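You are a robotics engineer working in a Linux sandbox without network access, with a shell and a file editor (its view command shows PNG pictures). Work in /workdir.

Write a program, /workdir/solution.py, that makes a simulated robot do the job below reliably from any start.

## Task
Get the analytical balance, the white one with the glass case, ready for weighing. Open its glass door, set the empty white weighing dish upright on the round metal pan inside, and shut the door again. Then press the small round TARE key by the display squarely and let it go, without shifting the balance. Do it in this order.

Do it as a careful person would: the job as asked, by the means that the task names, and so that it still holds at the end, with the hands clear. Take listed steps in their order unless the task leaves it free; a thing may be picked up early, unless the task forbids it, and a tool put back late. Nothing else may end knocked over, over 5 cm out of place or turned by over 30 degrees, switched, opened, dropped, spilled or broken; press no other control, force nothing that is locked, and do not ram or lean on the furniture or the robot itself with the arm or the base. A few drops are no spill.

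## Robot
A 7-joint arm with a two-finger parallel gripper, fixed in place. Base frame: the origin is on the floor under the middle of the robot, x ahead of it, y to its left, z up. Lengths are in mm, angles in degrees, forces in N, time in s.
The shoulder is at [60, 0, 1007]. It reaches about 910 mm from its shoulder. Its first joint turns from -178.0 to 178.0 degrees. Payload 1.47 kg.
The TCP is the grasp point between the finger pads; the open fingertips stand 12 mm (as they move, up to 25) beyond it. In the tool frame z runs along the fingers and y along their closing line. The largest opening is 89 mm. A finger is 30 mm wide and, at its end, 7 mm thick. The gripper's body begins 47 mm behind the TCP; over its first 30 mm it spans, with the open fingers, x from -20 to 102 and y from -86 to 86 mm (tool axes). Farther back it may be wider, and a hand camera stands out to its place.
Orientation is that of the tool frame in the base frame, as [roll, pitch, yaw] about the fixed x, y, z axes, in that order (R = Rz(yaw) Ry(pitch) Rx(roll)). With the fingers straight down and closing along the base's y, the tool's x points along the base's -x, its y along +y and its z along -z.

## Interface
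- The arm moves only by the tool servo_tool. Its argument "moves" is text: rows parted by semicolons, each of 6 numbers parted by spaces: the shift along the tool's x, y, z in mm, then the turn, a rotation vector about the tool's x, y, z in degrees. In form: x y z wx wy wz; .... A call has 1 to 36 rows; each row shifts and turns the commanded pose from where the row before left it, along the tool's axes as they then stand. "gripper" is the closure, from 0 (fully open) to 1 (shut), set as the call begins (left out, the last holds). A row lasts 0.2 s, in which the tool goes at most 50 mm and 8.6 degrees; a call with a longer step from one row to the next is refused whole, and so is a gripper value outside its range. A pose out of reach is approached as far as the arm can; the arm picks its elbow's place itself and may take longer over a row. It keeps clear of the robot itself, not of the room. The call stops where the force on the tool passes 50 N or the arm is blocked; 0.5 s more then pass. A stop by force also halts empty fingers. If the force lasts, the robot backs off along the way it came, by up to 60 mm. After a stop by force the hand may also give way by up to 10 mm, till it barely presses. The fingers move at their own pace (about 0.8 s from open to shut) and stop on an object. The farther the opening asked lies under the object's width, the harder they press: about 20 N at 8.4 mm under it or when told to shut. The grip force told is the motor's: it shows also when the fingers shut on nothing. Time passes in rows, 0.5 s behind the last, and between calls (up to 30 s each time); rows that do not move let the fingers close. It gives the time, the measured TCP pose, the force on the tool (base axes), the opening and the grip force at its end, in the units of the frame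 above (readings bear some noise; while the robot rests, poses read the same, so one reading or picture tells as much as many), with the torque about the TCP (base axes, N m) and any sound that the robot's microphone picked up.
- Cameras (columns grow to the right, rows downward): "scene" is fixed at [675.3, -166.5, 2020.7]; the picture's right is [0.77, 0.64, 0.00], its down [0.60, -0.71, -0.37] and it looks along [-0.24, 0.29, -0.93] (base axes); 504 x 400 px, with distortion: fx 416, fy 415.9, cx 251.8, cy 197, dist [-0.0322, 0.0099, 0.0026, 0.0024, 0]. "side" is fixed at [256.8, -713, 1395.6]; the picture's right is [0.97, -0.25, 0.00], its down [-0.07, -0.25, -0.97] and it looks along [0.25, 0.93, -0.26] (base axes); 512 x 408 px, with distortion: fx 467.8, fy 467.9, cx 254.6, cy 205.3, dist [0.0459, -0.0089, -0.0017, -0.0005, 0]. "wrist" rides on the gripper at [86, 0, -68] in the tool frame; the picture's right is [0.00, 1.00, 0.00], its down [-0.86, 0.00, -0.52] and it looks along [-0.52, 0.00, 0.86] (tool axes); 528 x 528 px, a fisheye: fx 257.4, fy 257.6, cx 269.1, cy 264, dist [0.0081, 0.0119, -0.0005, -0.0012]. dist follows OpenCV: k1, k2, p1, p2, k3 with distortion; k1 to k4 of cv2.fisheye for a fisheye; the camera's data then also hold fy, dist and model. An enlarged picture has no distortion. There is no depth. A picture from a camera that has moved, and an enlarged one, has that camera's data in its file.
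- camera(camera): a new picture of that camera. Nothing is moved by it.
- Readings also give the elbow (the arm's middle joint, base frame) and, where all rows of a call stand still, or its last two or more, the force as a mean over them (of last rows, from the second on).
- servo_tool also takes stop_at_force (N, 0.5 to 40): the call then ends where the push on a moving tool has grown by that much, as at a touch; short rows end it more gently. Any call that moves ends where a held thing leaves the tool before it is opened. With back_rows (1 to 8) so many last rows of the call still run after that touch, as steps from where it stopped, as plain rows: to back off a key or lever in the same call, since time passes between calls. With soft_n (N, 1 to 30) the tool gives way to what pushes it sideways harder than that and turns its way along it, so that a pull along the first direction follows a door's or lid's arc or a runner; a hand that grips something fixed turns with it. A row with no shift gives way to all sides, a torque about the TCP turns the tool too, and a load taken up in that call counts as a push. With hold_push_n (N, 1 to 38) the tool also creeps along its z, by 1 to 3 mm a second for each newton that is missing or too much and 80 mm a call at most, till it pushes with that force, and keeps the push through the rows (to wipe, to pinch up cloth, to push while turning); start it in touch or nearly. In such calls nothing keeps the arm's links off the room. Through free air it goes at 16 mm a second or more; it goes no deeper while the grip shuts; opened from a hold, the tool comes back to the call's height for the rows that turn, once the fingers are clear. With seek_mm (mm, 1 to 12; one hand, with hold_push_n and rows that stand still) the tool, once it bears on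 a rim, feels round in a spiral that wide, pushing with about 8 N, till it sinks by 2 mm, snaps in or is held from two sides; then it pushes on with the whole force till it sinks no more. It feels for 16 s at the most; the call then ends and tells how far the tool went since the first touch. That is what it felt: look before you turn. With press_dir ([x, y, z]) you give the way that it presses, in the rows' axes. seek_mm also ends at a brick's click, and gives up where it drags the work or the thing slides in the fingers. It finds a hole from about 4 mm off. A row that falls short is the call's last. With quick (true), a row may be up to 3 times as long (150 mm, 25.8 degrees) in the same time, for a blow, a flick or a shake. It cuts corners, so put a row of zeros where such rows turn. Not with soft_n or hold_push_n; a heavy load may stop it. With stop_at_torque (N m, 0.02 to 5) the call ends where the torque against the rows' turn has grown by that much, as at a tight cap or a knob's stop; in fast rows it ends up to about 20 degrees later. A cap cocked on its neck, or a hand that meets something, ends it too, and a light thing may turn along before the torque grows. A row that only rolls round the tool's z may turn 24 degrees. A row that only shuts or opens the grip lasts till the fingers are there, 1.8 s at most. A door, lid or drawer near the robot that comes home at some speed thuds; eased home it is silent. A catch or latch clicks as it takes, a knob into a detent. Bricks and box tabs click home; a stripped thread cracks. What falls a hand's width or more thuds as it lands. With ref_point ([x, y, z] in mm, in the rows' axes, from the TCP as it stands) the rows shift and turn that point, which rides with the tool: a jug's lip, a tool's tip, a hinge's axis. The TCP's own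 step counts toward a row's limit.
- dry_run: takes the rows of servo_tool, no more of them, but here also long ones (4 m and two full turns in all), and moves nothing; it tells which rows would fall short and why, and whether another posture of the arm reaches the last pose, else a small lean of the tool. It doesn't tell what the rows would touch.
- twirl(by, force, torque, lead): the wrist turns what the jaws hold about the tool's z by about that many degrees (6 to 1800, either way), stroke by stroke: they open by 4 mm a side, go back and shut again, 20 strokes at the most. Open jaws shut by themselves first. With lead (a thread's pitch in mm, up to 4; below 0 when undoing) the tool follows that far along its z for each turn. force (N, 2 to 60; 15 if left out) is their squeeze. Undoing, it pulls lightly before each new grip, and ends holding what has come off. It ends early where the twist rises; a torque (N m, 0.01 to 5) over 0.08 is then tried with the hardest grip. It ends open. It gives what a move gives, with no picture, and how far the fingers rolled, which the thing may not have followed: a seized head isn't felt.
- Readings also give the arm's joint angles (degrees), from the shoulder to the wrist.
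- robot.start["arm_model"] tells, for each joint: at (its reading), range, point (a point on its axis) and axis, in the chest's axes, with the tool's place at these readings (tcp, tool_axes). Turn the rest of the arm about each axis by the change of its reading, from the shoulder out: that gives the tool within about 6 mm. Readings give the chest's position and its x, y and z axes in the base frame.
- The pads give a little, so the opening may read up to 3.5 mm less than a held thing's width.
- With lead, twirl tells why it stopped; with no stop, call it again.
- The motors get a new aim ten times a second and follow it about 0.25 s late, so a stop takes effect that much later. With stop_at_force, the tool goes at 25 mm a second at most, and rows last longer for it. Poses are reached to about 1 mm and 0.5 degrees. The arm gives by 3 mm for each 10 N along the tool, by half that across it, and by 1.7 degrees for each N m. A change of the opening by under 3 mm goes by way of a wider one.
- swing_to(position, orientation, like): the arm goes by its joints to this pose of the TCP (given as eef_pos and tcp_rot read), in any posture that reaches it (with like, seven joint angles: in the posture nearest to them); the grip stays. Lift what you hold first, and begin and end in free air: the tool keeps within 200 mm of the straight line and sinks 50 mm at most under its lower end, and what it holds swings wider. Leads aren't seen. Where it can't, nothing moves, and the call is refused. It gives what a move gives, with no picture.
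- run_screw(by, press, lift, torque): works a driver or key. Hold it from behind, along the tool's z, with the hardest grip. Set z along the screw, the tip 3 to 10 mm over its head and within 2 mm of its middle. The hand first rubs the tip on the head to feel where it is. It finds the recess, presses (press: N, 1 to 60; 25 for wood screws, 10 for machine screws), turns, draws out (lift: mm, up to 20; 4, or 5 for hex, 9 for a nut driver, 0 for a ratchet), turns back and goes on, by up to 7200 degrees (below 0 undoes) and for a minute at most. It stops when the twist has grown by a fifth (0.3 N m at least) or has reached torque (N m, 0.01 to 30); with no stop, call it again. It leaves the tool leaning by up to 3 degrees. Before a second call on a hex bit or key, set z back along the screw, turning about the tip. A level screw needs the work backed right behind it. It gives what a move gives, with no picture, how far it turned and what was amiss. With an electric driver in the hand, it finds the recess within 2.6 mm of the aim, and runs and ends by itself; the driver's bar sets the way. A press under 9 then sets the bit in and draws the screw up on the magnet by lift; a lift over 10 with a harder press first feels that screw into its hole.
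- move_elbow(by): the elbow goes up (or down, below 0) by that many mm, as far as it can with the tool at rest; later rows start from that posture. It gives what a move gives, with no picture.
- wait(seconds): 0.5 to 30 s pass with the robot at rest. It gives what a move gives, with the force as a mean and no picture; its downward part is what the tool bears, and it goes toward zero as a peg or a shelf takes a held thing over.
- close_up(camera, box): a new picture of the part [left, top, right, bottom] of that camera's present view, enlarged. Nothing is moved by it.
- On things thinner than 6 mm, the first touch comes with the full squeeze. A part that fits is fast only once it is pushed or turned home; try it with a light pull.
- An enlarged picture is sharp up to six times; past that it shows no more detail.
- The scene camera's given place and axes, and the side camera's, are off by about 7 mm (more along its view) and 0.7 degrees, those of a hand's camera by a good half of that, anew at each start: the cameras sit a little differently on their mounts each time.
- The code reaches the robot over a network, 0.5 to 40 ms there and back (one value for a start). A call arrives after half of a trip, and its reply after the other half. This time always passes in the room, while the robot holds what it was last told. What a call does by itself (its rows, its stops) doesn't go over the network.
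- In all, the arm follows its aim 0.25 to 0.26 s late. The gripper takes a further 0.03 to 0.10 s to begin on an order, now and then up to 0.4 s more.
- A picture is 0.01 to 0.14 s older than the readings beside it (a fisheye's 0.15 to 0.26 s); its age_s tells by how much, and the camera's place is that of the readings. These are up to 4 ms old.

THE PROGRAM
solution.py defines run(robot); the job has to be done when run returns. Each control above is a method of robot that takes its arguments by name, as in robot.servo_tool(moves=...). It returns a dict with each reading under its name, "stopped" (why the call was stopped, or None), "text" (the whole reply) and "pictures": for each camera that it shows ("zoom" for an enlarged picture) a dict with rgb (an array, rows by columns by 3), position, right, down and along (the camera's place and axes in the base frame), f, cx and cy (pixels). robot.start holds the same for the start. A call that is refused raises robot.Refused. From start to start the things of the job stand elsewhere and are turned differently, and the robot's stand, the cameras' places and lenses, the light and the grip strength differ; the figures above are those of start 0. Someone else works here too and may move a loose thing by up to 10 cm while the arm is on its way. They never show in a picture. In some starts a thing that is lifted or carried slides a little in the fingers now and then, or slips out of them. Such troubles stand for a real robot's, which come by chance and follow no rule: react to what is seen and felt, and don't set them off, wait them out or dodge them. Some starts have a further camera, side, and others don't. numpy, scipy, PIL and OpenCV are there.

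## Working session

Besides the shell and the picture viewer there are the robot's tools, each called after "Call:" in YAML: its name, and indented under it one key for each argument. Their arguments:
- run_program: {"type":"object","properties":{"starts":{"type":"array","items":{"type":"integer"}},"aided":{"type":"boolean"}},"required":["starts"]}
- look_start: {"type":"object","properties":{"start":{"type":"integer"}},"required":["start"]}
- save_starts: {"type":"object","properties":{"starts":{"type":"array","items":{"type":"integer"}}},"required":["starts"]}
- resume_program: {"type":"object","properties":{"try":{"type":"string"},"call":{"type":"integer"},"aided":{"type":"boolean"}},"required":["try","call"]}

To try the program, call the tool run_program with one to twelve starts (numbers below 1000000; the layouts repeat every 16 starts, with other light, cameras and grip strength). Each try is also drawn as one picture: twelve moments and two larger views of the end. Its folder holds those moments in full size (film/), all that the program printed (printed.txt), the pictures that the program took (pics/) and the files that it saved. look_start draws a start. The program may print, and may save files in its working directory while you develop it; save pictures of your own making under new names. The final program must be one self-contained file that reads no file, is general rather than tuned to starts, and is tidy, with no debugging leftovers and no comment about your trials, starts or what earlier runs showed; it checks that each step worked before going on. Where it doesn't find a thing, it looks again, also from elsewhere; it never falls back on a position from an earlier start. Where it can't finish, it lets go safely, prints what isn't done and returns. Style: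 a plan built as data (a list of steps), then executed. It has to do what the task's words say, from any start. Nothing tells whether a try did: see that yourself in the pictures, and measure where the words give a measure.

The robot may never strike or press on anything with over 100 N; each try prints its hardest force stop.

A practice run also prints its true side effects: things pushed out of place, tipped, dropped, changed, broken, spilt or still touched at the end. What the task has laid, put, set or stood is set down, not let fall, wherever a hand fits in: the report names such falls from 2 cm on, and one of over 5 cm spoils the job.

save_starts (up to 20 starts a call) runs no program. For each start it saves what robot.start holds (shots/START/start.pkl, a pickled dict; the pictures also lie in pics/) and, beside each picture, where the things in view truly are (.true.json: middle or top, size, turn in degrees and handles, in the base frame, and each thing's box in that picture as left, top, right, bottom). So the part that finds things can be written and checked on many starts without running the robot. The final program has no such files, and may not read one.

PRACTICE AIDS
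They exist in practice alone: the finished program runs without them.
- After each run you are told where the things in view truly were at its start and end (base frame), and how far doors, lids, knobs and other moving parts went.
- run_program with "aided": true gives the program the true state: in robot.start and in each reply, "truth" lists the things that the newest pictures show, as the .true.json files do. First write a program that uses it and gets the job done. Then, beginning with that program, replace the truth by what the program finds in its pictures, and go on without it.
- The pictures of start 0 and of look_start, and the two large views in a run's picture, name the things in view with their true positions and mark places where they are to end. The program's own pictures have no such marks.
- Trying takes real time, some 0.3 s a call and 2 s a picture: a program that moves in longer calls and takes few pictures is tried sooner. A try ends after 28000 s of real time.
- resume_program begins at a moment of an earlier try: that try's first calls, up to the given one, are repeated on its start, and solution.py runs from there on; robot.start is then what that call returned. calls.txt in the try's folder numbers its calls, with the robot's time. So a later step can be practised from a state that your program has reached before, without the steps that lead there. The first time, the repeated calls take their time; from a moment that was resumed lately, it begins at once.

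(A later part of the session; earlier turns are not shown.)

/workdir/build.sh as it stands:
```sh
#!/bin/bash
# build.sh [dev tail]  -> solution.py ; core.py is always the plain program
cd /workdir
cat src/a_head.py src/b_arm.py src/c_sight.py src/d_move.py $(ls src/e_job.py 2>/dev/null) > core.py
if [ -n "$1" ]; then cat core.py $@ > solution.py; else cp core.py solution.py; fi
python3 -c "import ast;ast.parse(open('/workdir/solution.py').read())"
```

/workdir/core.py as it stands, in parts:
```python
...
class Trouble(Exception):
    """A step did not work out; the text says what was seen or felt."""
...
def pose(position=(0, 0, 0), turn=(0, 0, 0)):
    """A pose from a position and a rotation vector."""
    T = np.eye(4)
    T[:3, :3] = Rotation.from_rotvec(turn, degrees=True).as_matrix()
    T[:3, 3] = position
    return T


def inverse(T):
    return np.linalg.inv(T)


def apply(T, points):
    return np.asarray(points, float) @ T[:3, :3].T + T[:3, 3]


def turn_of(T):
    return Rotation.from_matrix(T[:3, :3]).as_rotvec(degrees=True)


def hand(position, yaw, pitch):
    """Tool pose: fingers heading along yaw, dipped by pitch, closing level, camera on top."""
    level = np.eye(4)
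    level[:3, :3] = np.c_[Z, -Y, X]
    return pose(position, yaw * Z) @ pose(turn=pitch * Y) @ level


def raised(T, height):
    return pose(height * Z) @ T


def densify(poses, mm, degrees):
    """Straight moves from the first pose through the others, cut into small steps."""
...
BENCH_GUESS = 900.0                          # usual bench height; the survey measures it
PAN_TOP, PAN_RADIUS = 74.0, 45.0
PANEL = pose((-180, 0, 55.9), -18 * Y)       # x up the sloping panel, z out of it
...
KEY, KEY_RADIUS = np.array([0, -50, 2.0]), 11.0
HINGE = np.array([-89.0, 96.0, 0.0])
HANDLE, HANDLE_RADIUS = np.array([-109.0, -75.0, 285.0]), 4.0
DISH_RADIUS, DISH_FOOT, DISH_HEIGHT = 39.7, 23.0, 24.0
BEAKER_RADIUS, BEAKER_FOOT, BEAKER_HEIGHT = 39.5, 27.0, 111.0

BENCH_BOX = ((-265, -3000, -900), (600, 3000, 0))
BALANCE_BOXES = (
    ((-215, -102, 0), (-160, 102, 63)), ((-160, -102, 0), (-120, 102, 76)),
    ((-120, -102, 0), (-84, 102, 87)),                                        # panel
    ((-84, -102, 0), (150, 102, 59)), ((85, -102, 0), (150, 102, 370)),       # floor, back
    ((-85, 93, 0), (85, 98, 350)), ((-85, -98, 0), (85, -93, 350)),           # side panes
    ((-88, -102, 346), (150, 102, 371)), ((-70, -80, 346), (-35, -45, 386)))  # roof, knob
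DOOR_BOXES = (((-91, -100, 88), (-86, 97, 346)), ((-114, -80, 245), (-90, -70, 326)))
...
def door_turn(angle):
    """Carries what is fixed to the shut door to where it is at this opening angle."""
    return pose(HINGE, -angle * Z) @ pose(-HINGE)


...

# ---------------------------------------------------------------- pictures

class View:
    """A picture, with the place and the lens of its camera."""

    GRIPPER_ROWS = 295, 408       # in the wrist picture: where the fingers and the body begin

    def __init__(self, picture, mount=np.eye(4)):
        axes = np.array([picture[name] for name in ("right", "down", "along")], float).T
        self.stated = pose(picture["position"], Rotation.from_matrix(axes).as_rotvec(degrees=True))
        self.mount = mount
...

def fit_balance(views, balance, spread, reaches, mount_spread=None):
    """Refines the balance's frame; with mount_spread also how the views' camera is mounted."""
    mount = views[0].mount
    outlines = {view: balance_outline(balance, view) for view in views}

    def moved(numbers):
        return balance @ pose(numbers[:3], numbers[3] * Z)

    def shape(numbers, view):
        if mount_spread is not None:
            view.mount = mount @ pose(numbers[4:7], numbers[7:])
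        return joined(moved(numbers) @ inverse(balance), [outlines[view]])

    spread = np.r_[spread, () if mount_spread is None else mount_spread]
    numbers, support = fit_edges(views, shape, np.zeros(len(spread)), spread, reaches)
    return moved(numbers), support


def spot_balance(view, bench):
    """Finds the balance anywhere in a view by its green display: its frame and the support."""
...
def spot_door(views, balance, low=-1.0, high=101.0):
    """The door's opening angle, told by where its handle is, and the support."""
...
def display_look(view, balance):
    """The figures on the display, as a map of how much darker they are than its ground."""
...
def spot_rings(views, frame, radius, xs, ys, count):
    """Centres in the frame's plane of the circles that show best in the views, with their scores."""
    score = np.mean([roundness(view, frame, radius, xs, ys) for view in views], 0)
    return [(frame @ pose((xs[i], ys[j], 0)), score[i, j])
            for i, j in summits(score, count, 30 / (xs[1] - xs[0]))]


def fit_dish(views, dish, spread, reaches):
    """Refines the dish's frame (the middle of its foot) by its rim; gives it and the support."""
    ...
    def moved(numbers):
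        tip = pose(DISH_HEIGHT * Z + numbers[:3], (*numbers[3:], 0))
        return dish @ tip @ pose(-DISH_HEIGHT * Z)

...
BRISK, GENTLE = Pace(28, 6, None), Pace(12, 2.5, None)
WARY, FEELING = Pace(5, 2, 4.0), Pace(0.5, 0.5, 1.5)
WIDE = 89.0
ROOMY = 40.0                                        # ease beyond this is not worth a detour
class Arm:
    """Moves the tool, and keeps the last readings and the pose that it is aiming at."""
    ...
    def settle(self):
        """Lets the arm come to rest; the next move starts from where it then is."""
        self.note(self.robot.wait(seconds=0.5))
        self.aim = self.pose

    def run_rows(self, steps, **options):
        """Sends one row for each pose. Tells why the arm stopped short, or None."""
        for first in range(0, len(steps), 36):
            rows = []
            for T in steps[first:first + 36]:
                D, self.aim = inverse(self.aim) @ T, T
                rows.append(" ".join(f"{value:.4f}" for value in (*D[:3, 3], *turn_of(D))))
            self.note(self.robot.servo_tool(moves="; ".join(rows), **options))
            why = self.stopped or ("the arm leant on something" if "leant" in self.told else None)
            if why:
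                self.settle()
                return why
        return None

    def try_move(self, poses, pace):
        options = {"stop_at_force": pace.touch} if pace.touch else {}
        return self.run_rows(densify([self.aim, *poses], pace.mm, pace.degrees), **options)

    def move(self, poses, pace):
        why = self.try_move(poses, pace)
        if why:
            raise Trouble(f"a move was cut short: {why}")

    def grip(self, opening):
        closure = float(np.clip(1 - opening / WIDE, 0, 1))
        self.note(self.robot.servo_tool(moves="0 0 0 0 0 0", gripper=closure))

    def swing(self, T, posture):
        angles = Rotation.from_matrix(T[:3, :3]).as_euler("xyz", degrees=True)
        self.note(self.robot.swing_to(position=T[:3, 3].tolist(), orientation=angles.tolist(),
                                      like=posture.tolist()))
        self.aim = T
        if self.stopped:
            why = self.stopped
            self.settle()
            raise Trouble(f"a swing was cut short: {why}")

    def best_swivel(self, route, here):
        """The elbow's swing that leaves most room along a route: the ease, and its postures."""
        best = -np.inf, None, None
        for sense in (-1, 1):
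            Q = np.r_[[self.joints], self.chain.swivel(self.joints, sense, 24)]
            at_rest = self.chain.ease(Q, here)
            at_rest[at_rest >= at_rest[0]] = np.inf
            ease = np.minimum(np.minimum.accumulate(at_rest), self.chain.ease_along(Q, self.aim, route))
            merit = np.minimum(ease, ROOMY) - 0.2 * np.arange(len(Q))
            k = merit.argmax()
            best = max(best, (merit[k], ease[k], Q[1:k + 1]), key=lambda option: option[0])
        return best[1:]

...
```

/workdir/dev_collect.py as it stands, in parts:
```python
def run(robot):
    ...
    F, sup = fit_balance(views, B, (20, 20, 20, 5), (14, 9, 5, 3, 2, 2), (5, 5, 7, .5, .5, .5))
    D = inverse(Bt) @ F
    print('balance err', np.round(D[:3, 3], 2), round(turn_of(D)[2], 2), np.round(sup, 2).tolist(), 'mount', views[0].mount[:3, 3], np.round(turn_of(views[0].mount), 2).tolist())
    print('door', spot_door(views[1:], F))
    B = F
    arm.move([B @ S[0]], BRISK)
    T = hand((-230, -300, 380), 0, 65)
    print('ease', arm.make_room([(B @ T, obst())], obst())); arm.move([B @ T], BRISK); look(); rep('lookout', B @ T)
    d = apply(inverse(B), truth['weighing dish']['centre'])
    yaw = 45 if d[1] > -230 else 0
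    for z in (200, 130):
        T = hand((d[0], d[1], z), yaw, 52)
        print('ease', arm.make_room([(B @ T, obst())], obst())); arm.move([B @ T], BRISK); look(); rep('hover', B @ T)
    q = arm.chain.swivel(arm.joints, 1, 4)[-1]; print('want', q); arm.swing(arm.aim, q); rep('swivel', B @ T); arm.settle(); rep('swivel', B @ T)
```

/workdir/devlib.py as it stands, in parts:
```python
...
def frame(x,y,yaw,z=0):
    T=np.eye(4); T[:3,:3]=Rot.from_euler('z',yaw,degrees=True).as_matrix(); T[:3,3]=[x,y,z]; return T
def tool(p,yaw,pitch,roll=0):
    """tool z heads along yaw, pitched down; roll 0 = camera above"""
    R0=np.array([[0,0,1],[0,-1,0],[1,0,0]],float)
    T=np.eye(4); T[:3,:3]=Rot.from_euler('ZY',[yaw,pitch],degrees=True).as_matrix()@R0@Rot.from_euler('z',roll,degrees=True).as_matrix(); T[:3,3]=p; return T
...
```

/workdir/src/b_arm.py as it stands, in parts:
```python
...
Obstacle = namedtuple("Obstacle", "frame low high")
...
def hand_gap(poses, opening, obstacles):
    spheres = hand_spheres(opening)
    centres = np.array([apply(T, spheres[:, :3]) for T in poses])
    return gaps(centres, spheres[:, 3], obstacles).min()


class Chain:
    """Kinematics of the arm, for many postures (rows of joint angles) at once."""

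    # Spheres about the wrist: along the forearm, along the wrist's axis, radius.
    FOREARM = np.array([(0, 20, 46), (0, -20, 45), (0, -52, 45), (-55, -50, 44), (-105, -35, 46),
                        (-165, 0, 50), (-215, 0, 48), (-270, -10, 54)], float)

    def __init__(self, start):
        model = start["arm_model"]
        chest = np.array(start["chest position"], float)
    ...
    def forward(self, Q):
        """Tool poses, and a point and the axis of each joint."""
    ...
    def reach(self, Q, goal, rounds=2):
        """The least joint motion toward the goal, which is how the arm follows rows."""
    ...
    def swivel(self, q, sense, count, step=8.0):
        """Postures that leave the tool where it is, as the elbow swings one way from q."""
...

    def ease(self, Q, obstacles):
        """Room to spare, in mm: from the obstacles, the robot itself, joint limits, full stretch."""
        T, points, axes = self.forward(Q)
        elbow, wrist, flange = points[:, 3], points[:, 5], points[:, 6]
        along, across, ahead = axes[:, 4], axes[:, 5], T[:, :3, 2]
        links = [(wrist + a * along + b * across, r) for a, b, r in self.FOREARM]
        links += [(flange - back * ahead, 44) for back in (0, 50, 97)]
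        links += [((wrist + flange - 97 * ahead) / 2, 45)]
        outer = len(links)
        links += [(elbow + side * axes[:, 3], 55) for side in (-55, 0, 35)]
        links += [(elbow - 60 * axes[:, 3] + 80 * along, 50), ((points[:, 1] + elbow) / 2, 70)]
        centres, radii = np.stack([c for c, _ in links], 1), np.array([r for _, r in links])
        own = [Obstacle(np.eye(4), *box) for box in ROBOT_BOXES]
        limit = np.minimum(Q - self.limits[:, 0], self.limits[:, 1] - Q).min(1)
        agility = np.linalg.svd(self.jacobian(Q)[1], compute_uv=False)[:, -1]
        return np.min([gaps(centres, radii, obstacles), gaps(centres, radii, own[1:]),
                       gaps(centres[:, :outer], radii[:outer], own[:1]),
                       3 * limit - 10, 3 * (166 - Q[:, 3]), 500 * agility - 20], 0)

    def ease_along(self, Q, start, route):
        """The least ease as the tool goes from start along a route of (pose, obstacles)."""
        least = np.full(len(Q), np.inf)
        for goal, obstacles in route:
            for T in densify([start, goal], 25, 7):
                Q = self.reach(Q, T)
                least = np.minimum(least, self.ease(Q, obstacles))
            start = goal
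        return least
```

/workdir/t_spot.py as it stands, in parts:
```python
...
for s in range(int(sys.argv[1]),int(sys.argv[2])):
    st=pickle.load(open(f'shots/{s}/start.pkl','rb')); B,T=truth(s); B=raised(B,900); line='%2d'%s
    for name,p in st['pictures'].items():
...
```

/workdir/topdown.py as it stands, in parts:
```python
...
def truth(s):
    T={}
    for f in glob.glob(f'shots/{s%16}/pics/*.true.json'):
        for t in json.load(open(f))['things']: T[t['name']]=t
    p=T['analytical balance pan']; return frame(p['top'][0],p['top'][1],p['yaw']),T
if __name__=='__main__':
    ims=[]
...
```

```bash
cd /workdir; python3 - <<'EOF'
s=open('src/b_arm.py').read()
s=s.replace('''    def ease(self, Q, obstacles):
        """Room to spare, in mm: from the obstacles, the robot itself, joint limits, full stretch."""
        T, points, axes = self.forward(Q)
''','''    def ease(self, Q, goal, obstacles):
        """Room to spare, in mm: from obstacles, the robot itself, joint limits and full stretch."""
        T, points, axes = self.forward(Q)
        short = np.linalg.norm(T[:, :3, 3] - goal[:3, 3], axis=1)
''').replace("3 * (166 - Q[:, 3]), 500 * agility - 20], 0)","3 * (166 - Q[:, 3]), 500 * agility - 20, 200 - 25 * short], 0)").replace("self.ease(Q, obstacles))","self.ease(Q, T, obstacles))")
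open('src/b_arm.py','w').write(s)
s=open('src/d_move.py').read()
i=s.index('    def best_swivel')
s=s[:i]+'''    def roll_toward(self, goal):
        """Turns the last joint alone, till the camera is on the same side as in the goal pose."""
        x, y, _ = self.aim[:3, :3].T @ goal[:3, 0]
        sense = np.sign(self.chain.axes[6] @ self.chain.tool[:3, 2])
        angle = (self.joints[6] + sense * np.degrees(np.arctan2(y, x)) + 180) % 360 - 180
        angle = np.clip(angle, *(self.chain.limits[6] + [20, -20]))
        for step in np.linspace(self.joints[6], angle, 4)[1:]:
            roll = pose(turn=sense * (step - self.joints[6]) * Z)
            self.swing(self.aim @ roll, np.r_[self.joints[:6], step])

    def best_swivel(self, route, here):
        """The elbow's swing that leaves most room along a route: the ease, and its postures."""
        options = []
        for sense in (-1, 1):
            Q = np.r_[[self.joints], self.chain.swivel(self.joints, sense, 26)]
            at_rest = self.chain.ease(Q, self.aim, here)
            at_rest[at_rest >= at_rest[0]] = np.inf
            ease = np.minimum(np.minimum.accumulate(at_rest), self.chain.ease_along(Q, self.aim, route))
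            merit = np.minimum(ease, ROOMY) - 0.2 * np.arange(len(Q))
            k = merit.argmax()
            options.append((merit[k], ease[k], Q[1:k + 1]))
        return max(options, key=lambda option: option[0])[1:]

    def make_room(self, route, here):
        """Swings the elbow, with the tool at rest, to where it best keeps clear along a route."""
        _, postures = self.best_swivel(route, here)
        try:
            for posture in postures[::-4][::-1]:
                self.swing(self.aim, posture)
        except self.robot.Refused:
            pass
        ease = self.chain.ease_along(self.joints[None], self.aim, route)[0]
        if ease < 0:
            raise Trouble("no posture of the arm keeps clear on the way")
        return ease


'''
s=s.replace('''            why = self.stopped or ("the arm leant on something" if "leant" in self.told else None)
            if why:
                self.settle()
                return why
        return None
''','''            why = self.hindrance()
            if why:
                self.settle()
                return why
        return None

    def hindrance(self):
        if "leant" in self.told:
            return "the arm leant on something"
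        behind = np.linalg.norm(self.pose[:3, 3] - self.aim[:3, 3])
        return self.stopped or (f"the tool fell short by {behind:.0f} mm" if behind > 12 else None)
''').replace('''        self.aim = T
        if self.stopped:
            why = self.stopped
''','''        self.aim = T
        why = self.hindrance()
        if why:
''')
open('src/d_move.py','w').write(s)
EOF
cat > src/e_job.py <<'EOF'
# ---------------------------------------------------------------- the job's poses and state

STANDBY = hand((-230, -60, 400), 0, 50)
INSPECT = hand((-215, -30, 230), 0, 48)
FROM_RIGHT = hand((-200, -160, 260), 35, 38)
SURVEY = (STANDBY, FROM_RIGHT, hand((-200, 50, 250), -35, 42), hand((-200, -40, 240), 0, 66), INSPECT)
LOOKOUTS = (hand((-230, -160, 300), -25, 50), hand((-200, -330, 260), -20, 50),
            hand((-120, -300, 260), 10, 35), hand((-230, -60, 400), 35, 40))

AT_HANDLE, BY_HANDLE = hand((-122, -75, 292), 0, 55), hand((-160, -75, 292), 0, 55)
OVER_HANDLE = hand((-160, -75, 405), 0, 48)
HANDLE_OPENING, DOOR_WIDE = 34.0, 98.0
GIVE = 0.15                                  # mm that the arm yields for each newton

DISH_PITCH, DISH_OPENING = 50.0, 70.0
GRIP_HEIGHT, CARRY_HEIGHT, ENTRY_HEIGHT, PORCH = 26.0, 145.0, 125.0, -152.0
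FINGERTIP = 25.0                             # beyond the TCP, with the fingers shut


class Job:
    """What is known of the scene. Its moves take poses in the balance's frame."""

    def __init__(self, robot):
        self.robot, self.arm = robot, Arm(robot)
        self.mount = np.eye(4)               # the wrist camera's offset from its stated place
        self.balance = None                  # the balance's frame, in the base frame
        self.door = 0.0                      # the door's opening angle
        self.beakers = []                    # frames of what may be a beaker, in the base frame
        self.way_out = []                    # poses that lead the hand back to free air
        self.put_back = []                   # poses that lead a held dish back to the bench
        self.empty_look = self.loaded_look = None

    def look(self, camera="wrist"):
        self.arm.settle()
        picture = self.robot.camera(camera=camera)["pictures"][camera]
        return View(picture, self.mount if camera == "wrist" else np.eye(4))

    def here(self):
        return inverse(self.balance) @ self.arm.aim

    def obstacles(self, door=None):
        leaf = self.balance @ door_turn(self.door if door is None else door)
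        return ([Obstacle(self.balance, *box) for box in (BENCH_BOX, *BALANCE_BOXES)]
                + [Obstacle(leaf, *box) for box in DOOR_BOXES]
                + [Obstacle(beaker @ pose(turn=angle * Z), *BEAKER_SLAB)
                   for beaker in self.beakers for angle in (0, 60, 120)])

    def route(self, poses, door=None):
        obstacles = self.obstacles(door)
        return [(self.balance @ T, obstacles) for T in poses]

    def prepare(self, route):
        return self.arm.make_room(route, self.obstacles())

    def go(self, poses, pace=BRISK):
        for T in poses:
            self.arm.move([self.balance @ T], pace)

    def travel(self, poses):
        self.prepare(self.route(poses))
        self.go(poses)

    def withdraw(self):
        while self.way_out:
            self.go(self.way_out[:1], GENTLE if len(self.way_out) > 1 else BRISK)
            del self.way_out[0]

    def let_go(self):
        """Sets down whatever is held, opens the hand and takes it back to free air."""
        self.arm.settle()
        if self.put_back and holds_dish(self.arm):
            self.go(self.put_back[:-1], GENTLE)
            self.arm.try_move([self.balance @ self.put_back[-1]], WARY)
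            self.way_out = [raised(self.here(), CARRY_HEIGHT - GRIP_HEIGHT), LOOKOUTS[0]]
        self.put_back = []
        self.arm.grip(HANDLE_OPENING if self.arm.opening < 2 * HANDLE_OPENING else WIDE)
        self.withdraw()

    def track_balance(self, view):
        """Makes sure that the balance is where it was, and follows it if it is not."""
        balance, (support,) = fit_balance([view], self.balance, (5, 5, 0.3, 2), (5, 3, 2))
        if support < SURE:
            balance, support = spot_balance(view, self.balance[2, 3])
        if support < SURE:
            raise Trouble("the balance is not seen")
        corners = [(-180, -100, 60), (-180, 100, 60), (0, 0, 74)]
        if abs(apply(balance, corners) - apply(self.balance, corners)).max() > 3:
            self.balance = balance


# ---------------------------------------------------------------- finding the balance

def find_balance(job):
    """Looks through the cameras as they are, then with the arm turned to either side."""
    arm = job.arm
    views = [View(picture) for picture in job.robot.start["pictures"].values()]
    arm.move([raised(arm.aim, max(0.0, BENCH_GUESS + 420 - arm.aim[2, 3]))], BRISK)
    for heading in (-50, 0, 50, None):
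        balance, support = max((spot_balance(view, BENCH_GUESS) for view in views), key=lambda fit: fit[1])
        if support >= SURE:
            job.balance = balance
            return
        if heading is not None:
            turn = pose(arm.chain.points[0], (heading - arm.joints[0]) * Z) @ pose(-arm.chain.points[0])
            arm.swing(turn @ arm.aim, np.r_[heading, arm.joints[1:]])
            views = [job.look(camera) for camera in job.robot.start["pictures"]]
    raise Trouble("no camera shows the balance's display")


def survey_balance(job):
    """Views from several sides fix both the balance's frame and the wrist camera's mount."""
    job.arm.grip(WIDE)
    job.arm.roll_toward(job.balance @ STANDBY)
    job.travel([STANDBY])
    views = [job.look()]
    balance, support = spot_balance(views[0], job.balance[2, 3])
    if support < SURE:
        find_balance(job)
        raise Trouble("the balance is not where it was first seen")
    job.balance = balance
    job.prepare(job.route(SURVEY[1:]))
    for T in SURVEY[1:]:
        job.go([T])
        views.append(job.look())
    balance, support = fit_balance(views, balance, (10, 10, 10, 3), (14, 9, 5, 3, 2, 2), (5, 5, 7, 0.5, 0.5, 0.5))
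    if np.sort(support)[1] < SURE:
        raise Trouble("the views of the balance do not agree")
    job.balance, job.mount = balance, views[0].mount
    job.empty_look = display_look(views[-1], balance)
    job.door, _ = spot_door(views, balance)
    if job.door < 2:
        job.door = 0.0


# ---------------------------------------------------------------- the door

def swing_door(job, goal, exit_poses):
    """Takes the handle, leads the door round its hinge to the goal angle and lets it go."""
    arm, start = job.arm, job.door
    stops = np.linspace(start, goal, int(abs(goal - start) / 12) + 2)
    stops = np.r_[start, stops[1:-1], goal + 3 * np.sign(start - goal), goal]
    leaf = door_turn(start)
    entry = [leaf @ BY_HANDLE] if start < 20 else [STANDBY, leaf @ OVER_HANDLE, leaf @ BY_HANDLE]
    route = job.route(entry)
    for angle in stops:
        route += job.route([door_turn(angle) @ AT_HANDLE], angle)
    job.prepare(route + job.route([door_turn(goal) @ BY_HANDLE, *exit_poses], goal))

    def leave_from(angle):
        job.door = angle
        job.way_out = [door_turn(angle) @ BY_HANDLE, door_turn(angle) @ OVER_HANDLE, STANDBY]

    arm.grip(HANDLE_OPENING)
    job.go(entry)
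    leave_from(start)
    arm.settle()
    job.go([leaf @ AT_HANDLE], WARY)
    arm.settle()
    unloaded = arm.force
    arm.grip(0)
    grasp = AT_HANDLE
    for here, there in zip(stops, stops[1:]):
        if not HANDLE_RADIUS < arm.opening < 3.5 * HANDLE_RADIUS:
            raise Trouble(f"the fingers are {arm.opening:.0f} mm apart, so not on the handle")
        load = (job.balance @ door_turn(here))[:3, :3].T @ (arm.force - unloaded)
        if np.linalg.norm(load) > 15:
            raise Trouble(f"the door resists with {np.linalg.norm(load):.0f} N")
        grasp = pose(GIVE * load * (0, 1, 1)) @ grasp
        angles = np.linspace(here, there, 8)[1:]
        why = arm.run_rows([job.balance @ door_turn(angle) @ grasp for angle in angles])
        leave_from(door_angle_at(job.here()))
        if why:
            raise Trouble(f"the door's swing was cut short: {why}")
    arm.grip(HANDLE_OPENING)
    job.door, job.way_out = goal, [door_turn(goal) @ BY_HANDLE, *exit_poses]
    job.withdraw()


def door_angle_at(tool):
    """The door's angle when the tool has the handle."""
    now, shut = (complex(*(T[:2, 3] - HINGE[:2])) for T in (tool, AT_HANDLE))
    return -np.angle(now / shut, deg=True)


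def open_door(job):
    swing_door(job, DOOR_WIDE, [door_turn(DOOR_WIDE) @ OVER_HANDLE, STANDBY])


def shut_door(job):
    swing_door(job, 0.0, [FROM_RIGHT])


def see_door(job, poses):
    """Looks from each pose, and takes the door's angle as seen if it is not as expected."""
    views = []
    for T in poses:
        job.travel([T])
        views.append(job.look())
    job.track_balance(views[-1])
    angle, support = spot_door(views, job.balance, job.door - 3, job.door + 3)
    if support < 0.5:
        angle, support = spot_door(views, job.balance)
    if support < 0.5:
        raise Trouble("the door's handle is not seen")
    if abs(angle - job.door) > 1:
        job.door = angle


def check_open(job):
    see_door(job, [STANDBY, INSPECT])
    if job.door < DOOR_WIDE - 4:
        raise Trouble(f"the door is open by only {job.door:.0f} degrees")


def check_shut(job):
    see_door(job, [FROM_RIGHT, INSPECT])
    if job.door > 1:
        raise Trouble(f"the door is still open by {job.door:.0f} degrees")


# ---------------------------------------------------------------- the dish

def holds_dish(arm):
    return DISH_OPENING + 2 < arm.opening < 2 * DISH_RADIUS + 4


def seek_dish(job):
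    """Finds the dish and any beaker on the bench, looking from more places till it does."""
    xs, ys = np.arange(-250, 300, 2.0), np.arange(-800, 800, 2.0)
    views = [job.look()]
    for lookout in LOOKOUTS:
        job.travel([lookout])
        views = [views[-1], job.look()]
        rims = spot_rings(views, raised(job.balance, BEAKER_HEIGHT), BEAKER_RADIUS, xs, ys, 2)
        job.beakers = [raised(rim, -BEAKER_HEIGHT) for rim, score in rims if score > 0.3]
        rims = spot_rings(views, raised(job.balance, DISH_HEIGHT), DISH_RADIUS, xs, ys, 3)
        fits = [fit_dish(views, raised(rim, -DISH_HEIGHT), (3, 3, 1, 1, 1), (3, 2)) for rim, _ in rims]
        dish, support = max(fits, key=lambda fit: fit[1])
        if support >= 0.5:
            return dish
    raise Trouble("the dish is not seen")


def see_dish_near(job, dish):
    """Looks at the dish anew from where the hand is; it may have been moved."""
    view = job.look()
    span = np.arange(-130, 131, 2.0)
    rims = spot_rings([view], raised(dish, DISH_HEIGHT), DISH_RADIUS, span, span, 2)
    fits = [fit_dish([view], raised(rim, -DISH_HEIGHT), (3, 3, 0.3, 0.3, 0.3), (4, 2)) for rim, _ in rims]
    dish, support = max(fits, key=lambda fit: fit[1])
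    if support < 0.5:
        raise Trouble("the dish is no longer where it was")
    return dish


def over_dish(job, dish, yaw, height):
    x, y, _ = apply(inverse(job.balance), dish[:3, 3])
    return hand((x, y, height), yaw, DISH_PITCH)


def best_yaw(job, dish):
    """The heading from which the open hand has most room around the dish."""
    obstacles, merits = job.obstacles()[1:], {}
    for yaw in range(-75, 91, 15):
        poses = [over_dish(job, dish, yaw, height) for height in (GRIP_HEIGHT, 80, CARRY_HEIGHT)]
        room = hand_gap([job.balance @ T for T in poses], WIDE, obstacles)
        merits[yaw] = min(room, 30) - 0.1 * abs(yaw + 10)
    for yaw in sorted(merits, key=merits.get, reverse=True)[:5]:
        route = job.route(way_to(job, over_dish(job, dish, yaw, CARRY_HEIGHT)) + [over_dish(job, dish, yaw, GRIP_HEIGHT)])
        if merits[yaw] > -10 and job.arm.best_swivel(route, job.obstacles())[0] > 10:
            return yaw
    raise Trouble("there is no room for the hand at the dish")


def porch_side(T):
    """The pose moved to the lane that runs along in front of the case."""
    return pose((PORCH - T[0, 3]) * X) @ T


def way_to(job, T):
    """Poses that lead from here to T round the front of the case."""
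    beside = max(job.here()[1, 3], T[1, 3]) < -150
    return [T] if beside and job.here()[2, 3] < 200 else [porch_side(T), T]


def pick_dish(job):
    arm = job.arm
    arm.grip(WIDE)
    dish = seek_dish(job)
    for _ in range(4):
        yaw, aimed = best_yaw(job, dish), dish
        hover = over_dish(job, dish, yaw, CARRY_HEIGHT)
        way = way_to(job, hover)
        job.prepare(job.route([*way, over_dish(job, dish, yaw, GRIP_HEIGHT)]))
        job.go(way)
        job.way_out = [hover, porch_side(hover), LOOKOUTS[0]]
        for height, pace, slack in ((62, GENTLE, 10), (GRIP_HEIGHT, WARY, 4), (None, None, 4)):
            dish = see_dish_near(job, dish)
            if np.linalg.norm(dish[:2, 3] - aimed[:2, 3]) > slack:
                break
            if height is None:
                arm.grip(DISH_OPENING)
                if not holds_dish(arm):
                    raise Trouble(f"the fingers shut to {arm.opening:.0f} mm, so not on the dish")
                job.put_back = [hover, job.here()]
                job.go([hover], GENTLE)
                return
            aimed = dish
            job.go([over_dish(job, dish, yaw, height)], pace)
        job.go([hover], GENTLE)
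    raise Trouble("the dish does not stay where it is seen")


def dish_in_hand(job):
    """Where the middle of the held dish's rim is, in the tool's frame."""
    view = job.look()
    if not holds_dish(job.arm):
        raise Trouble("the dish has left the fingers")
    dish = pose(job.arm.pose[:3, 3] - GRIP_HEIGHT * Z)
    dish, support = fit_dish([view], dish, (5, 5, 5, 5, 5), (20, 10, 5, 2))
    if support < 0.3:
        raise Trouble("the dish does not show between the fingers")
    return apply(inverse(job.arm.pose) @ dish, DISH_HEIGHT * Z)


def place_dish(job):
    arm = job.arm
    lane = porch_side(job.here())
    porch, inside = (hand((x, 0, ENTRY_HEIGHT), 0, DISH_PITCH) for x in (PORCH, 0))
    way_in = [lane, raised(porch, CARRY_HEIGHT - ENTRY_HEIGHT), porch, inside]
    way_out = [inside, porch, INSPECT]
    job.prepare(job.route([*way_in, hand((0, 0, PAN_TOP + GRIP_HEIGHT), 0, DISH_PITCH), *way_out]))
    for T, pace in zip(way_in, (GENTLE, GENTLE, GENTLE, WARY)):
        if T is inside:
            job.way_out = [porch, INSPECT]
        job.put_back.insert(0, job.here())
        job.go([T], pace)
        job.way_out = way_out[:] if T is inside else [INSPECT]
    rim = inside[:3, :3] @ dish_in_hand(job)
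    down = hand((PAN_TOP + DISH_HEIGHT) * Z - rim, 0, DISH_PITCH)
    job.go([raised(down, 5)], WARY)
    arm.settle()
    arm.try_move([job.balance @ raised(down, -0.5)], FEELING)
    job.put_back = []
    arm.grip(WIDE)
    job.way_out = [raised(down, 10), raised(inside, 8), raised(porch, 8), INSPECT]
    job.withdraw()


def load_dish(job):
    pick_dish(job)
    place_dish(job)


def check_loaded(job):
    job.travel([INSPECT])
    view = job.look()
    pan = raised(job.balance, PAN_TOP)
    span = np.arange(-50, 51, 2.0)
    (rim, _), = spot_rings([view], raised(pan, DISH_HEIGHT), DISH_RADIUS, span, span, 1)
    dish, support = fit_dish([view], raised(rim, -DISH_HEIGHT), (3, 3, 0.5, 0.5, 0.5), (3, 2))
    off = np.linalg.norm(dish[:2, 3] - pan[:2, 3])
    job.loaded_look = display_look(view, job.balance)
    if support < 0.4 or off > PAN_RADIUS - DISH_FOOT - 7:
        raise Trouble("the dish is not seen standing in the middle of the pan")


# ---------------------------------------------------------------- the TARE key

def over_key(gap):
    """The pose with the shut fingers square to the key, their tips this far from it."""
    return hand(apply(PANEL, KEY + (FINGERTIP + gap) * Z), 0, 90 + turn_of(PANEL)[1])


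def press_tare(job):
    arm = job.arm
    job.prepare(job.route([over_key(45), over_key(0), over_key(45), INSPECT]))
    arm.grip(0)
    job.go([over_key(45)])
    job.way_out = [over_key(45), INSPECT]
    arm.settle()
    job.go([over_key(5)], WARY)
    arm.settle()
    press = densify([arm.aim, job.balance @ over_key(4), job.balance @ over_key(-6)], 0.4, 1)
    back = [press[-1] @ pose(-height * Z) for height in (5, 10, 15)]
    arm.run_rows(press + back, stop_at_force=3.5, back_rows=len(back))
    job.withdraw()
    arm.grip(WIDE)


def check_tared(job):
    look = display_look(job.look(), job.balance)
    like_empty, like_loaded = (np.nanmean((look - other) ** 2) for other in (job.empty_look, job.loaded_look))
    if not like_empty < like_loaded:
        raise Trouble("the display has not gone back to zero")


def stand_back(job):
    job.travel([STANDBY])


# ---------------------------------------------------------------- the plan

Step = namedtuple("Step", "name actions tries")

PLAN = [
    Step("find the balance", (find_balance,), 1),
    Step("measure where the balance stands", (survey_balance,), 3),
    Step("open the glass door", (open_door, check_open), 3),
    Step("set the dish on the pan", (load_dish, check_loaded), 5),
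    Step("shut the glass door", (shut_door, check_shut), 3),
    Step("press TARE", (press_tare, check_tared), 3),
    Step("take the hand clear", (stand_back,), 2),
]


def carry_out(job, step):
    for _ in range(step.tries):
        try:
            for action in step.actions:
                action(job)
            return True
        except (Trouble, job.robot.Refused) as trouble:
            print(f"Could not {step.name}: {trouble}.")
        try:
            job.let_go()
        except (Trouble, job.robot.Refused) as trouble:
            print(f"Could not back away: {trouble}.")
    return False


def run(robot):
    job = Job(robot)
    for number, step in enumerate(PLAN):
        if not carry_out(job, step):
            print("Not done:", "; ".join(left.name for left in PLAN[number:]) + ".")
            return
        print(f"Done: {step.name}.")
EOF
python3 - <<'EOF'
s=open('/workdir/src/a_head.py').read()
s=s.replace("BEAKER_RADIUS, BEAKER_FOOT, BEAKER_HEIGHT = 39.5, 27.0, 111.0\n","BEAKER_RADIUS, BEAKER_FOOT, BEAKER_HEIGHT = 39.5, 27.0, 111.0\nBEAKER_SLAB = ((-40, -23, 0), (40, 23, BEAKER_HEIGHT))      # three of them cover a beaker\n")
open('/workdir/src/a_head.py','w').write(s)
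s=open('/workdir/src/c_sight.py').read()
s=s.replace("class View:","SURE = 0.65                       # the share of an outline that must show for it to be believed\n\n\nclass View:",1)
open('/workdir/src/c_sight.py','w').write(s)
EOF
cat > fake.py <<'EOF'
"""kinematic stand-in for the robot, with vision stubbed by the truth: checks the planner only"""
import core, pickle, sys, time
from core import *
from topdown import truth
np.set_printoptions(precision=0,suppress=True,linewidth=200)
class Fake:
    class Refused(Exception): pass
    def __init__(s,st):
        s.start=st; s.ch=Chain(st); s.q=np.array(st['joint angles']); s.op=89; s.T=s.ch.forward(s.q[None])[0][0]; s.job=None; s.worst={}; s.tag=''; s.calls=0; s.swings=0
    def rep(s):
        T=s.ch.forward(s.q[None])[0][0]; s.calls+=1
        return {'eef_pos':T[:3,3],'tcp_rot':Rotation.from_matrix(T[:3,:3]).as_euler('xyz',degrees=True),'joint angles':s.q,'force':[0,0,0],'opening':s.op,'stopped':None,'text':''}
    def log(s):
        j=s.job
        if j is None or j.balance is None: return
        O=j.obstacles(door_angle_at(inverse(j.balance)@s.T) if s.op==8 else None)
        e=s.ch.ease(s.q[None],s.T,O)[0]
        O=[o for o in O[1:] if not(('door' in s.tag) and (o.low==DOOR_BOXES[1][0] or (o.low==DOOR_BOXES[0][0] and s.op<40)))]
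        if 'tare' in s.tag: O=O[3:]
        h=hand_gap([s.T],s.op,O)
        w=s.worst.setdefault(s.tag,[999,999]); w[0]=min(w[0],e); w[1]=min(w[1],h)
    def wait(s,seconds): return s.rep()
    def camera(s,camera): return {'pictures':{camera:None}}
    def swing_to(s,position,orientation,like):
        s.swings+=1; T=pose(position); T[:3,:3]=Rotation.from_euler('xyz',orientation,degrees=True).as_matrix(); s.T=T
        s.q=s.ch.reach(np.array([like]),T,5)[0]; s.log(); return s.rep()
    def servo_tool(s,moves,gripper=None,**kw):
        if gripper is not None:
            s.op=89*(1-gripper)
            if gripper==1 and 'door' in s.tag: s.op=8
            if abs(s.op-DISH_OPENING)<.1: s.op=78
        for r in moves.split(';'):
            v=np.array(r.split(),float); assert np.linalg.norm(v[:3])<=50 and np.linalg.norm(v[3:])<=8.6
            s.T=s.T@pose(v[:3],v[3:]); s.q=s.ch.reach(s.q[None],s.T,3)[0]; s.log()
        return s.rep()
def one(s,shift=(0,0),dB=None,verbose=True):
    st=pickle.load(open(f'shots/{s}/start.pkl','rb')); B,T=truth(s); B=raised(B,900)
    dish=pose(np.array(T['weighing dish']['centre'])-12*Z+[*shift,0]); beak=[pose(np.array(t['centre'])*[1,1,0]+900*Z) for k,t in T.items() if 'beaker' in k]
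    if dB is not None: B=dB@B; dish=dB@dish; beak=[dB@b for b in beak]
    r=Fake(st); job=r.job=Job(r)
    class V:
        mount=np.eye(4)
        def __init__(s,*a): pass
    core.View=V; core.spot_balance=lambda v,b:(B,1); core.fit_balance=lambda v,*a:(B,np.ones(len(v))); core.display_look=lambda *a:np.array([1. if r.tag=='check_loaded' else 0])
    core.spot_door=lambda *a:(job.door,1)
    core.spot_rings=lambda views,frame,radius,xs,ys,n:[(raised(b,111),1) for b in beak] if radius==BEAKER_RADIUS else [(raised(dish,24),1)]
    core.fit_dish=lambda views,d,*a:(raised(B,74),1) if r.tag=='check_loaded' else (d,1)
    t=time.time(); out=''
    for step in PLAN:
        for a in step.actions:
            for f in ([pick_dish,place_dish] if a is load_dish else [a]):
                r.tag=f.__name__
                try: f(job)
                except Trouble as e: print(s,shift,'TROUBLE',r.tag,e,r.q); return
    print('%2d'%s,shift,' '.join('%s %d/%d'%(k.replace('_door','').replace('_dish','').replace('check_','c').replace('_balance',''),*v) for k,v in r.worst.items()),'calls',r.calls,'swings',r.swings,'%.0fs'%(time.time()-t),flush=True)
if __name__=='__main__':
    for s in range(int(sys.argv[1]),int(sys.argv[2])): one(s)
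EOF
./build.sh; (python3 fake.py 0 8 > my/f0.txt 2>&1 & python3 fake.py 8 16 > my/f1.txt 2>&1; wait); cat my/f0.txt my/f1.txt
```

```text
0 (0, 0) TROUBLE open_door no posture of the arm keeps clear on the way [ -7. -51.  31. 141.  51.  53. -43.]
 1 (0, 0) survey 66/29 open 40/11 copen 89/85 pick 89/58 place 28/6 cloaded 89/58 shut 43/11 cshut 85/72 press_tare 79/10 stand_back 97/83 calls 104 swings 4 20s
2 (0, 0) TROUBLE open_door no posture of the arm keeps clear on the way [142. -55. -50. 132. -53.  51.  22.]
3 (0, 0) TROUBLE open_door no posture of the arm keeps clear on the way [ 89. -76. -29. 144. -69.  91.  64.]
 4 (0, 0) survey 46/29 open 50/11 copen 40/85 pick 40/51 place 28/6 cloaded 57/58 shut 42/11 cshut 64/72 press_tare 79/10 stand_back 84/83 calls 112 swings 12 19s
 5 (0, 0) survey 52/29 open 52/11 copen 44/85 pick 44/58 place 28/6 cloaded 45/58 shut 33/11 cshut 43/72 press_tare 56/10 stand_back 66/83 calls 112 swings 12 17s
6 (0, 0) TROUBLE shut_door no posture of the arm keeps clear on the way [ 134. -110.  -19.  141.  -77.  118.   36.]
 7 (0, 0) survey 49/29 open 7/11 copen 57/85 pick 57/58 place 28/6 cloaded 60/58 shut 8/11 cshut 55/72 press_tare 55/10 stand_back 68/83 calls 105 swings 5 15s
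8 (0, 0) TROUBLE open_door no posture of the arm keeps clear on the way [-45. -48.  21. 142.  43.  50. -44.]
 9 (0, 0) survey 44/29 open 42/11 copen 87/85 pick 87/58 place 28/6 cloaded 87/58 shut 40/11 cshut 84/72 press_tare 79/10 stand_back 97/83 calls 111 swings 11 18s
10 (0, 0) survey 42/29 open 41/11 copen 87/85 pick 87/58 place 28/6 cloaded 87/58 shut 42/11 cshut 86/72 press_tare 79/10 stand_back 98/83 calls 112 swings 12 18s
11 (0, 0) TROUBLE open_door no posture of the arm keeps clear on the way [143. -56. -51. 131. -55.  52.  22.]
12 (0, 0) TROUBLE open_door no posture of the arm keeps clear on the way [ 88. -38. -23. 138.   4.  38. -27.]
13 (0, 0) TROUBLE open_door no posture of the arm keeps clear on the way [ 88. -38. -23. 138.   4.  38. -27.]
14 (0, 0) survey 46/29 open 41/11 copen 90/85 pick 58/37 place 28/6 cloaded 94/58 shut 52/11 cshut 90/72 press_tare 79/10 stand_back 103/83 calls 112 swings 12 18s
15 (0, 0) survey 78/29 open 42/11 copen 84/85 pick 84/33 place 28/6 cloaded 83/58 shut 40/11 cshut 81/72 press_tare 79/10 stand_back 93/83 calls 104 swings 4 18s
```

```bash
cd /workdir; cat > study2.py <<'EOF'
from core import *; import pickle,time
from topdown import truth
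np.set_printoptions(precision=0,suppress=True,linewidth=220)
def obst(B,phi):
    return [Obstacle(B,*b) for b in BALANCE_BOXES+(BENCH_BOX,)]+[Obstacle(B@door_turn(phi),*b) for b in DOOR_BOXES]
def fam(ch,G):
    az=np.degrees(np.arctan2(G[1,3],G[0,3]-60))
    q=ch.reach(np.array([[az,0,0,100,0,70,0.]]),G,30)[0]
    return np.r_[ch.swivel(q,-1,25)[::-1],[q],ch.swivel(q,1,25)]
if __name__=='__main__':
  for s in range(16):
    st=pickle.load(open(f'shots/{s}/start.pkl','rb')); ch=Chain(st); B,T=truth(s); B=raised(B,900)
    line='%2d sh %s'%(s,apply(inverse(B),[60,0,1007]))
    for name,G in (('at',door_turn(98)@AT_HANDLE),('by',door_turn(98)@BY_HANDLE),('over',door_turn(98)@OVER_HANDLE),('standby',STANDBY)):
        G=B@G; Q=fam(ch,G); e=ch.ease(Q,G,obst(B,98)); line+=' | %s %4.0f J4 %3.0f'%(name,e.max(),Q[e.argmax(),3])
    print(line)
EOF
python3 study2.py
```

```text
 0 sh [-627.    8.  107.] | at   77 J4  73 | by   76 J4  63 | over -1754 J4  29 | standby  179 J4 106
 1 sh [-628.  107.  107.] | at   85 J4  88 | by   76 J4  79 | over   44 J4  42 | standby  171 J4 101
 2 sh [-670.   90.  107.] | at   70 J4  72 | by   51 J4  65 | over -736 J4  28 | standby  135 J4 100
 3 sh [-560. -100.  107.] | at   85 J4  62 | by   57 J4  46 | over -1873 J4  26 | standby  160 J4 110
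 4 sh [-610.  150.  107.] | at   85 J4  96 | by  115 J4  91 | over  103 J4  60 | standby  167 J4  99
 5 sh [-560.  200.  107.] | at   85 J4 107 | by  115 J4 103 | over  118 J4  76 | standby  165 J4  98
 6 sh [-528.  107.  107.] | at   77 J4 100 | by   64 J4  96 | over   25 J4  67 | standby  167 J4 110
 7 sh [-578.   57.  107.] | at   85 J4  90 | by   66 J4  84 | over   33 J4  40 | standby  169 J4 109
 8 sh [-610.   50.  107.] | at   85 J4  85 | by  115 J4  77 | over  -48 J4   8 | standby  176 J4 107
 9 sh [-578.  158.  107.] | at   85 J4 102 | by  112 J4  96 | over   50 J4  68 | standby  171 J4 102
10 sh [-578.  158.  107.] | at   85 J4 102 | by  112 J4  96 | over   50 J4  68 | standby  171 J4 102
11 sh [-670.   90.  107.] | at   71 J4  72 | by   50 J4  65 | over -737 J4  28 | standby  135 J4 100
12 sh [-620.  140.  107.] | at   21 J4  93 | by   27 J4  89 | over   -3 J4  51 | standby  152 J4 102
13 sh [-620.  140.  107.] | at   21 J4  93 | by   27 J4  89 | over   -4 J4  51 | standby  152 J4 102
14 sh [-627.  158.  107.] | at   85 J4  94 | by  103 J4  88 | over   68 J4  55 | standby  164 J4  96
15 sh [-628.  107.  107.] | at   85 J4  88 | by   76 J4  79 | over   44 J4  42 | standby  171 J4 101
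```

```bash
cd /workdir; cat > study3.py <<'EOF'
from study2 import *
L={}
for s in (0,2,3,5,6,7,12):
    st=pickle.load(open(f'shots/{s}/start.pkl','rb')); ch=Chain(st); B,T=truth(s); B=raised(B,900)
    G=B@BY_HANDLE; Q=fam(ch,G); least=np.full(len(Q),np.inf); cur=G
    for a in list(range(0,98,7))+[98]:
        T=B@door_turn(a)@AT_HANDLE
        for P in densify([cur,T],25,7): Q=ch.reach(Q,P); least=np.minimum(least,ch.ease(Q,P,obst(B,a)))
        cur=T
    T=B@door_turn(98)@BY_HANDLE
    for P in densify([cur,T],25,7): Q=ch.reach(Q,P); least=np.minimum(least,ch.ease(Q,P,obst(B,98)))
    L[s]=(ch,B,Q,least,T); print(s,least[::2])
I=np.eye(4)
for x,y,z,yaw,pitch in [(-250,175,395,-45,40),(-250,175,395,-30,40),(-250,175,395,-60,35),(-270,175,390,-45,35),(-270,170,385,-30,30),(-290,170,380,-45,35),(-290,170,380,-45,25),(-300,160,370,-50,30),(-250,175,390,-60,25),(-250,175,390,-20,30)]:
    W=hand((x,y,z),yaw,pitch); line=''
    for s,(ch,B,Q,least,T) in L.items():
        e=np.minimum(least,ch.ease_along(Q,T,[(B@W,obst(B,98)),(B@STANDBY,obst(B,98))])); line+=' %4.0f'%e.max()
    print((x,y,z,yaw,pitch),line,'hand',round(hand_gap(densify([door_turn(98)@BY_HANDLE,W,STANDBY],8,2),34,obst(I,98))))
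EOF
python3 study3.py
```

```text
0 [-148.  -38.  -14.    2.   13.   22.   30.   38.   46.   56.   48.   27.  -35.  -65.  -78.  -78.  -78.  -75.  -75.  -78.  -77.  -80.  -53.  -18.    2.   13.]
2 [-65. -69. -73. -64. -58. -54. -50. -46. -43. -40. -39. -37. -45. -67. -59. -62. -70. -66. -71. -68. -70. -76. -79. -82. -73. -71.]
3 [-106. -113.   47.   51.   54.   56.   52.   44.   35.   25.   16.    7.  -29.  -70.  -78.  -78.  -83.  -76.  -72.  -45.  -12.   26.   40.   38.   36.   33.]
5 [ 78.  78.  78.  78.  66.  44.  22.  -1. -23. -46. -57. -56. -59. -62. -49. -24.   4.  33.  63.  73.  64.  57.  50.  43.  38.  34.]
6 [ 60.  59.  59.  59.  54.  50.  36.  17. -14. -44. -71. -67. -67. -67. -62. -68. -67. -78. -80. -75. -66. -29.   6.  34.  34.  37.]
7 [ 51.  65.  63.  63.  62.  61.  61.  56.  42.  23.  -6. -52. -72. -68. -64. -76. -72. -72. -79. -83. -80. -59. -25.   4.  27.  35.]
12 [-30. -24. -28. -31. -33. -35. -37. -39. -42. -45. -52. -66. -59. -71. -66. -62. -58. -69. -72. -74. -71. -79. -76. -71. -77. -59.]
(-250, 175, 395, -45, 40)     4  -59   57   78  -11    1  -62 hand 17
(-250, 175, 395, -30, 40)     6  -62   57   78   -4   -4  -63 hand 14
(-250, 175, 395, -60, 35)     1  -59   51   78    1    9  -63 hand 19
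(-270, 175, 390, -45, 35)   -10  -59   57   78  -21   -6  -64 hand 20
(-270, 170, 385, -30, 30)     5  -66   57   78   -4   -4  -64 hand 15
(-290, 170, 380, -45, 35)   -14  -64   57   78  -22  -20  -63 hand 19
(-290, 170, 380, -45, 25)     4  -62   56   78  -34  -24  -63 hand 19
(-300, 160, 370, -50, 30)    -0  -62   57   78  -30  -23  -66 hand 11
(-250, 175, 390, -60, 25)     5  -59   50   78   -7   11  -63 hand 19
(-250, 175, 390, -20, 30)    13  -66   57   78    8    8  -63 hand 13
```

```bash
cd /workdir; cat > study4.py <<'EOF'
from study2 import *
import inspect, textwrap
src=textwrap.dedent(inspect.getsource(Chain.ease)).replace('def ease','def terms').replace('return np.min([','return np.array([').replace('short], 0)','short])')
exec(src); Chain.terms=terms
if __name__=='__main__':
  for s in range(16):
    B,T=truth(s); print(s,B[:2,3],round(turn_of(B)[2]),'mast in B',apply(inverse(B),[-80,175,0])[:2])
  for s in (2,12):
    st=pickle.load(open(f'shots/{s}/start.pkl','rb')); ch=Chain(st); B,T=truth(s); B=raised(B,900)
    for a in (0,25,50,75,98):
        G=B@door_turn(a)@AT_HANDLE; Q=fam(ch,G); t=ch.terms(Q,G,obst(B,a))
        print(s,a,' '.join('%4.0f%s'%(c.min(),'omb L4as'.replace(' ','')[c.argmin()]) for c in t.T[::2]))
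        k=t.min(0).argmax(); print('     best',Q[k],'natural',Q[25])
EOF
python3 study4.py
```

```text
0 [509. 438.] 45 mast in B [-602.  231.]
1 [580. 368.] 45 mast in B [-603.  330.]
2 [150. 670.] 90 mast in B [-495.  230.]
3 [620. 100.] 0 mast in B [-700.   75.]
4 [ 670. -150.] 0 mast in B [-750.  325.]
5 [ 620. -200.] 0 mast in B [-700.  375.]
6 [509. 297.] 45 mast in B [-503.  330.]
7 [509. 368.] 45 mast in B [-553.  280.]
8 [670. -50.] 0 mast in B [-750.  225.]
9 [580. 297.] 45 mast in B [-553.  380.]
10 [580. 297.] 45 mast in B [-553.  380.]
11 [150. 670.] 90 mast in B [-495.  230.]
12 [200. 620.] 90 mast in B [-445.  280.]
13 [200. 620.] 90 mast in B [-445.  280.]
14 [615. 332.] 45 mast in B [-602.  380.]
15 [580. 368.] 45 mast in B [-603.  330.]
2 0  -28L  -13L    3L   18L   34L   53L   76a   78a   84o   84o   84o   84o   84o   82m   78m   73m   68m   61m   50m   34m   11m  -16m  -42m  -71m  -75m  -68m
     best [131. -10. -56. 100.   2.  52. -18.] natural [ 73.  -5.  -3.  99.  14.  53. -26.]
2 25  -68L  -45L  -22L    1L   26L   51L   79L   85o   85o   85o   85o   85o   85o   81m   67m   50m   30m    8m  -17m  -45m  -66m  -66m  -40m  -39m  -62m  -61m
     best [140. -33. -45. 112. -44.  64.  39.] natural [ 74. -20.   3. 114.  -7.  51.  14.]
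2 50 -111L  -86L  -60L  -34L   -5L   25L   57L   67m   64m   60m   57m   54m   50m   34m   18m    0m  -18m  -31m  -43m  -59m  -47m  -46m  -31m  -16m   -8m  -23m
     best [147. -33. -35. 112. -52.  86.  74.] natural [ 76. -26.  12. 116. -22.  67.  53.]
2 75 -150L -127L -102L  -75L  -45L  -12L   23m   22m   22m   20m   12m    3m   -6m  -16m  -27m  -36m  -36m  -51m  -63m  -60m  -46m  -31m  -16m   -2m   10m   -6m
     best [164. -20. -41. 100. -47. 105. 102.] natural [ 85. -16.  20. 103. -30.  91.  88.]
2 98  -17m  -25L  -34L  -40m  -57m  -62m  -52m  -44m  -41m  -39m  -38m  -36m  -35m  -33m  -29m  -25m  -17m   -5m   14m   37m   58m   70o   55o   40o   15o   -3o
     best [ 59.  43. 108.  72. -70. 146. 141.] natural [100.   5.  18.  78. -33. 116. 117.]
12 0  -13L    6L   23L   41L   59L   79L   84o   84o   84o   84o   84o   84o   84o   84o   84o   77m   67m   54m   38m   16m  -12m  -41m  -72m  -69m  -69m  -69m
     best [134. -23. -59. 104. -11.  55. -15.] natural [ 67. -10.  -5. 104.  18.  56. -35.]
12 25  -45L  -20L    5L   30L   55L   81L   85o   85o   85o   85o   85o   85o   85o   85o   81m   63m   40m   15m  -12m  -41m  -56m  -57m  -52m  -56m  -76m  -50m
     best [131. -41. -41. 117. -44.  65.  32.] natural [ 66. -26.   1. 120.  -1.  52.   2.]
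12 50  -89L  -61L  -33L   -5L   25L   56L   76m   76m   76m   76m   76m   73m   67m   62m   45m   25m    5m  -12m  -31m  -53m  -60m  -55m  -39m  -25m  -28m  -38m
     best [142. -45. -32. 119. -56.  90.  71.] natural [ 68. -35.  10. 123. -17.  64.  41.]
12 75 -131L -104L  -76L  -46L  -14L   18m   14m   11m    8m    5m    3m    1m   -1m   -1m   -1m  -15m  -34m  -45m  -54m  -64m  -51m  -43m  -36m  -21m  -16m  -31m
     best [165. -37. -36. 109. -55. 114. 105.] natural [ 74. -29.  20. 114. -24.  86.  78.]
12 98 -158L -135L -111L  -84L  -52L  -17L   15m    7m    1m   -5m  -10m  -15m  -21m  -27m  -36m  -47m  -53m  -52m  -48m  -48m  -33m  -15m    2m   16m   14m   -2m
     best [-15. -78.  44.  93.  34. 114.  46.] natural [ 87. -10.  23.  94. -29. 110. 111.]
```

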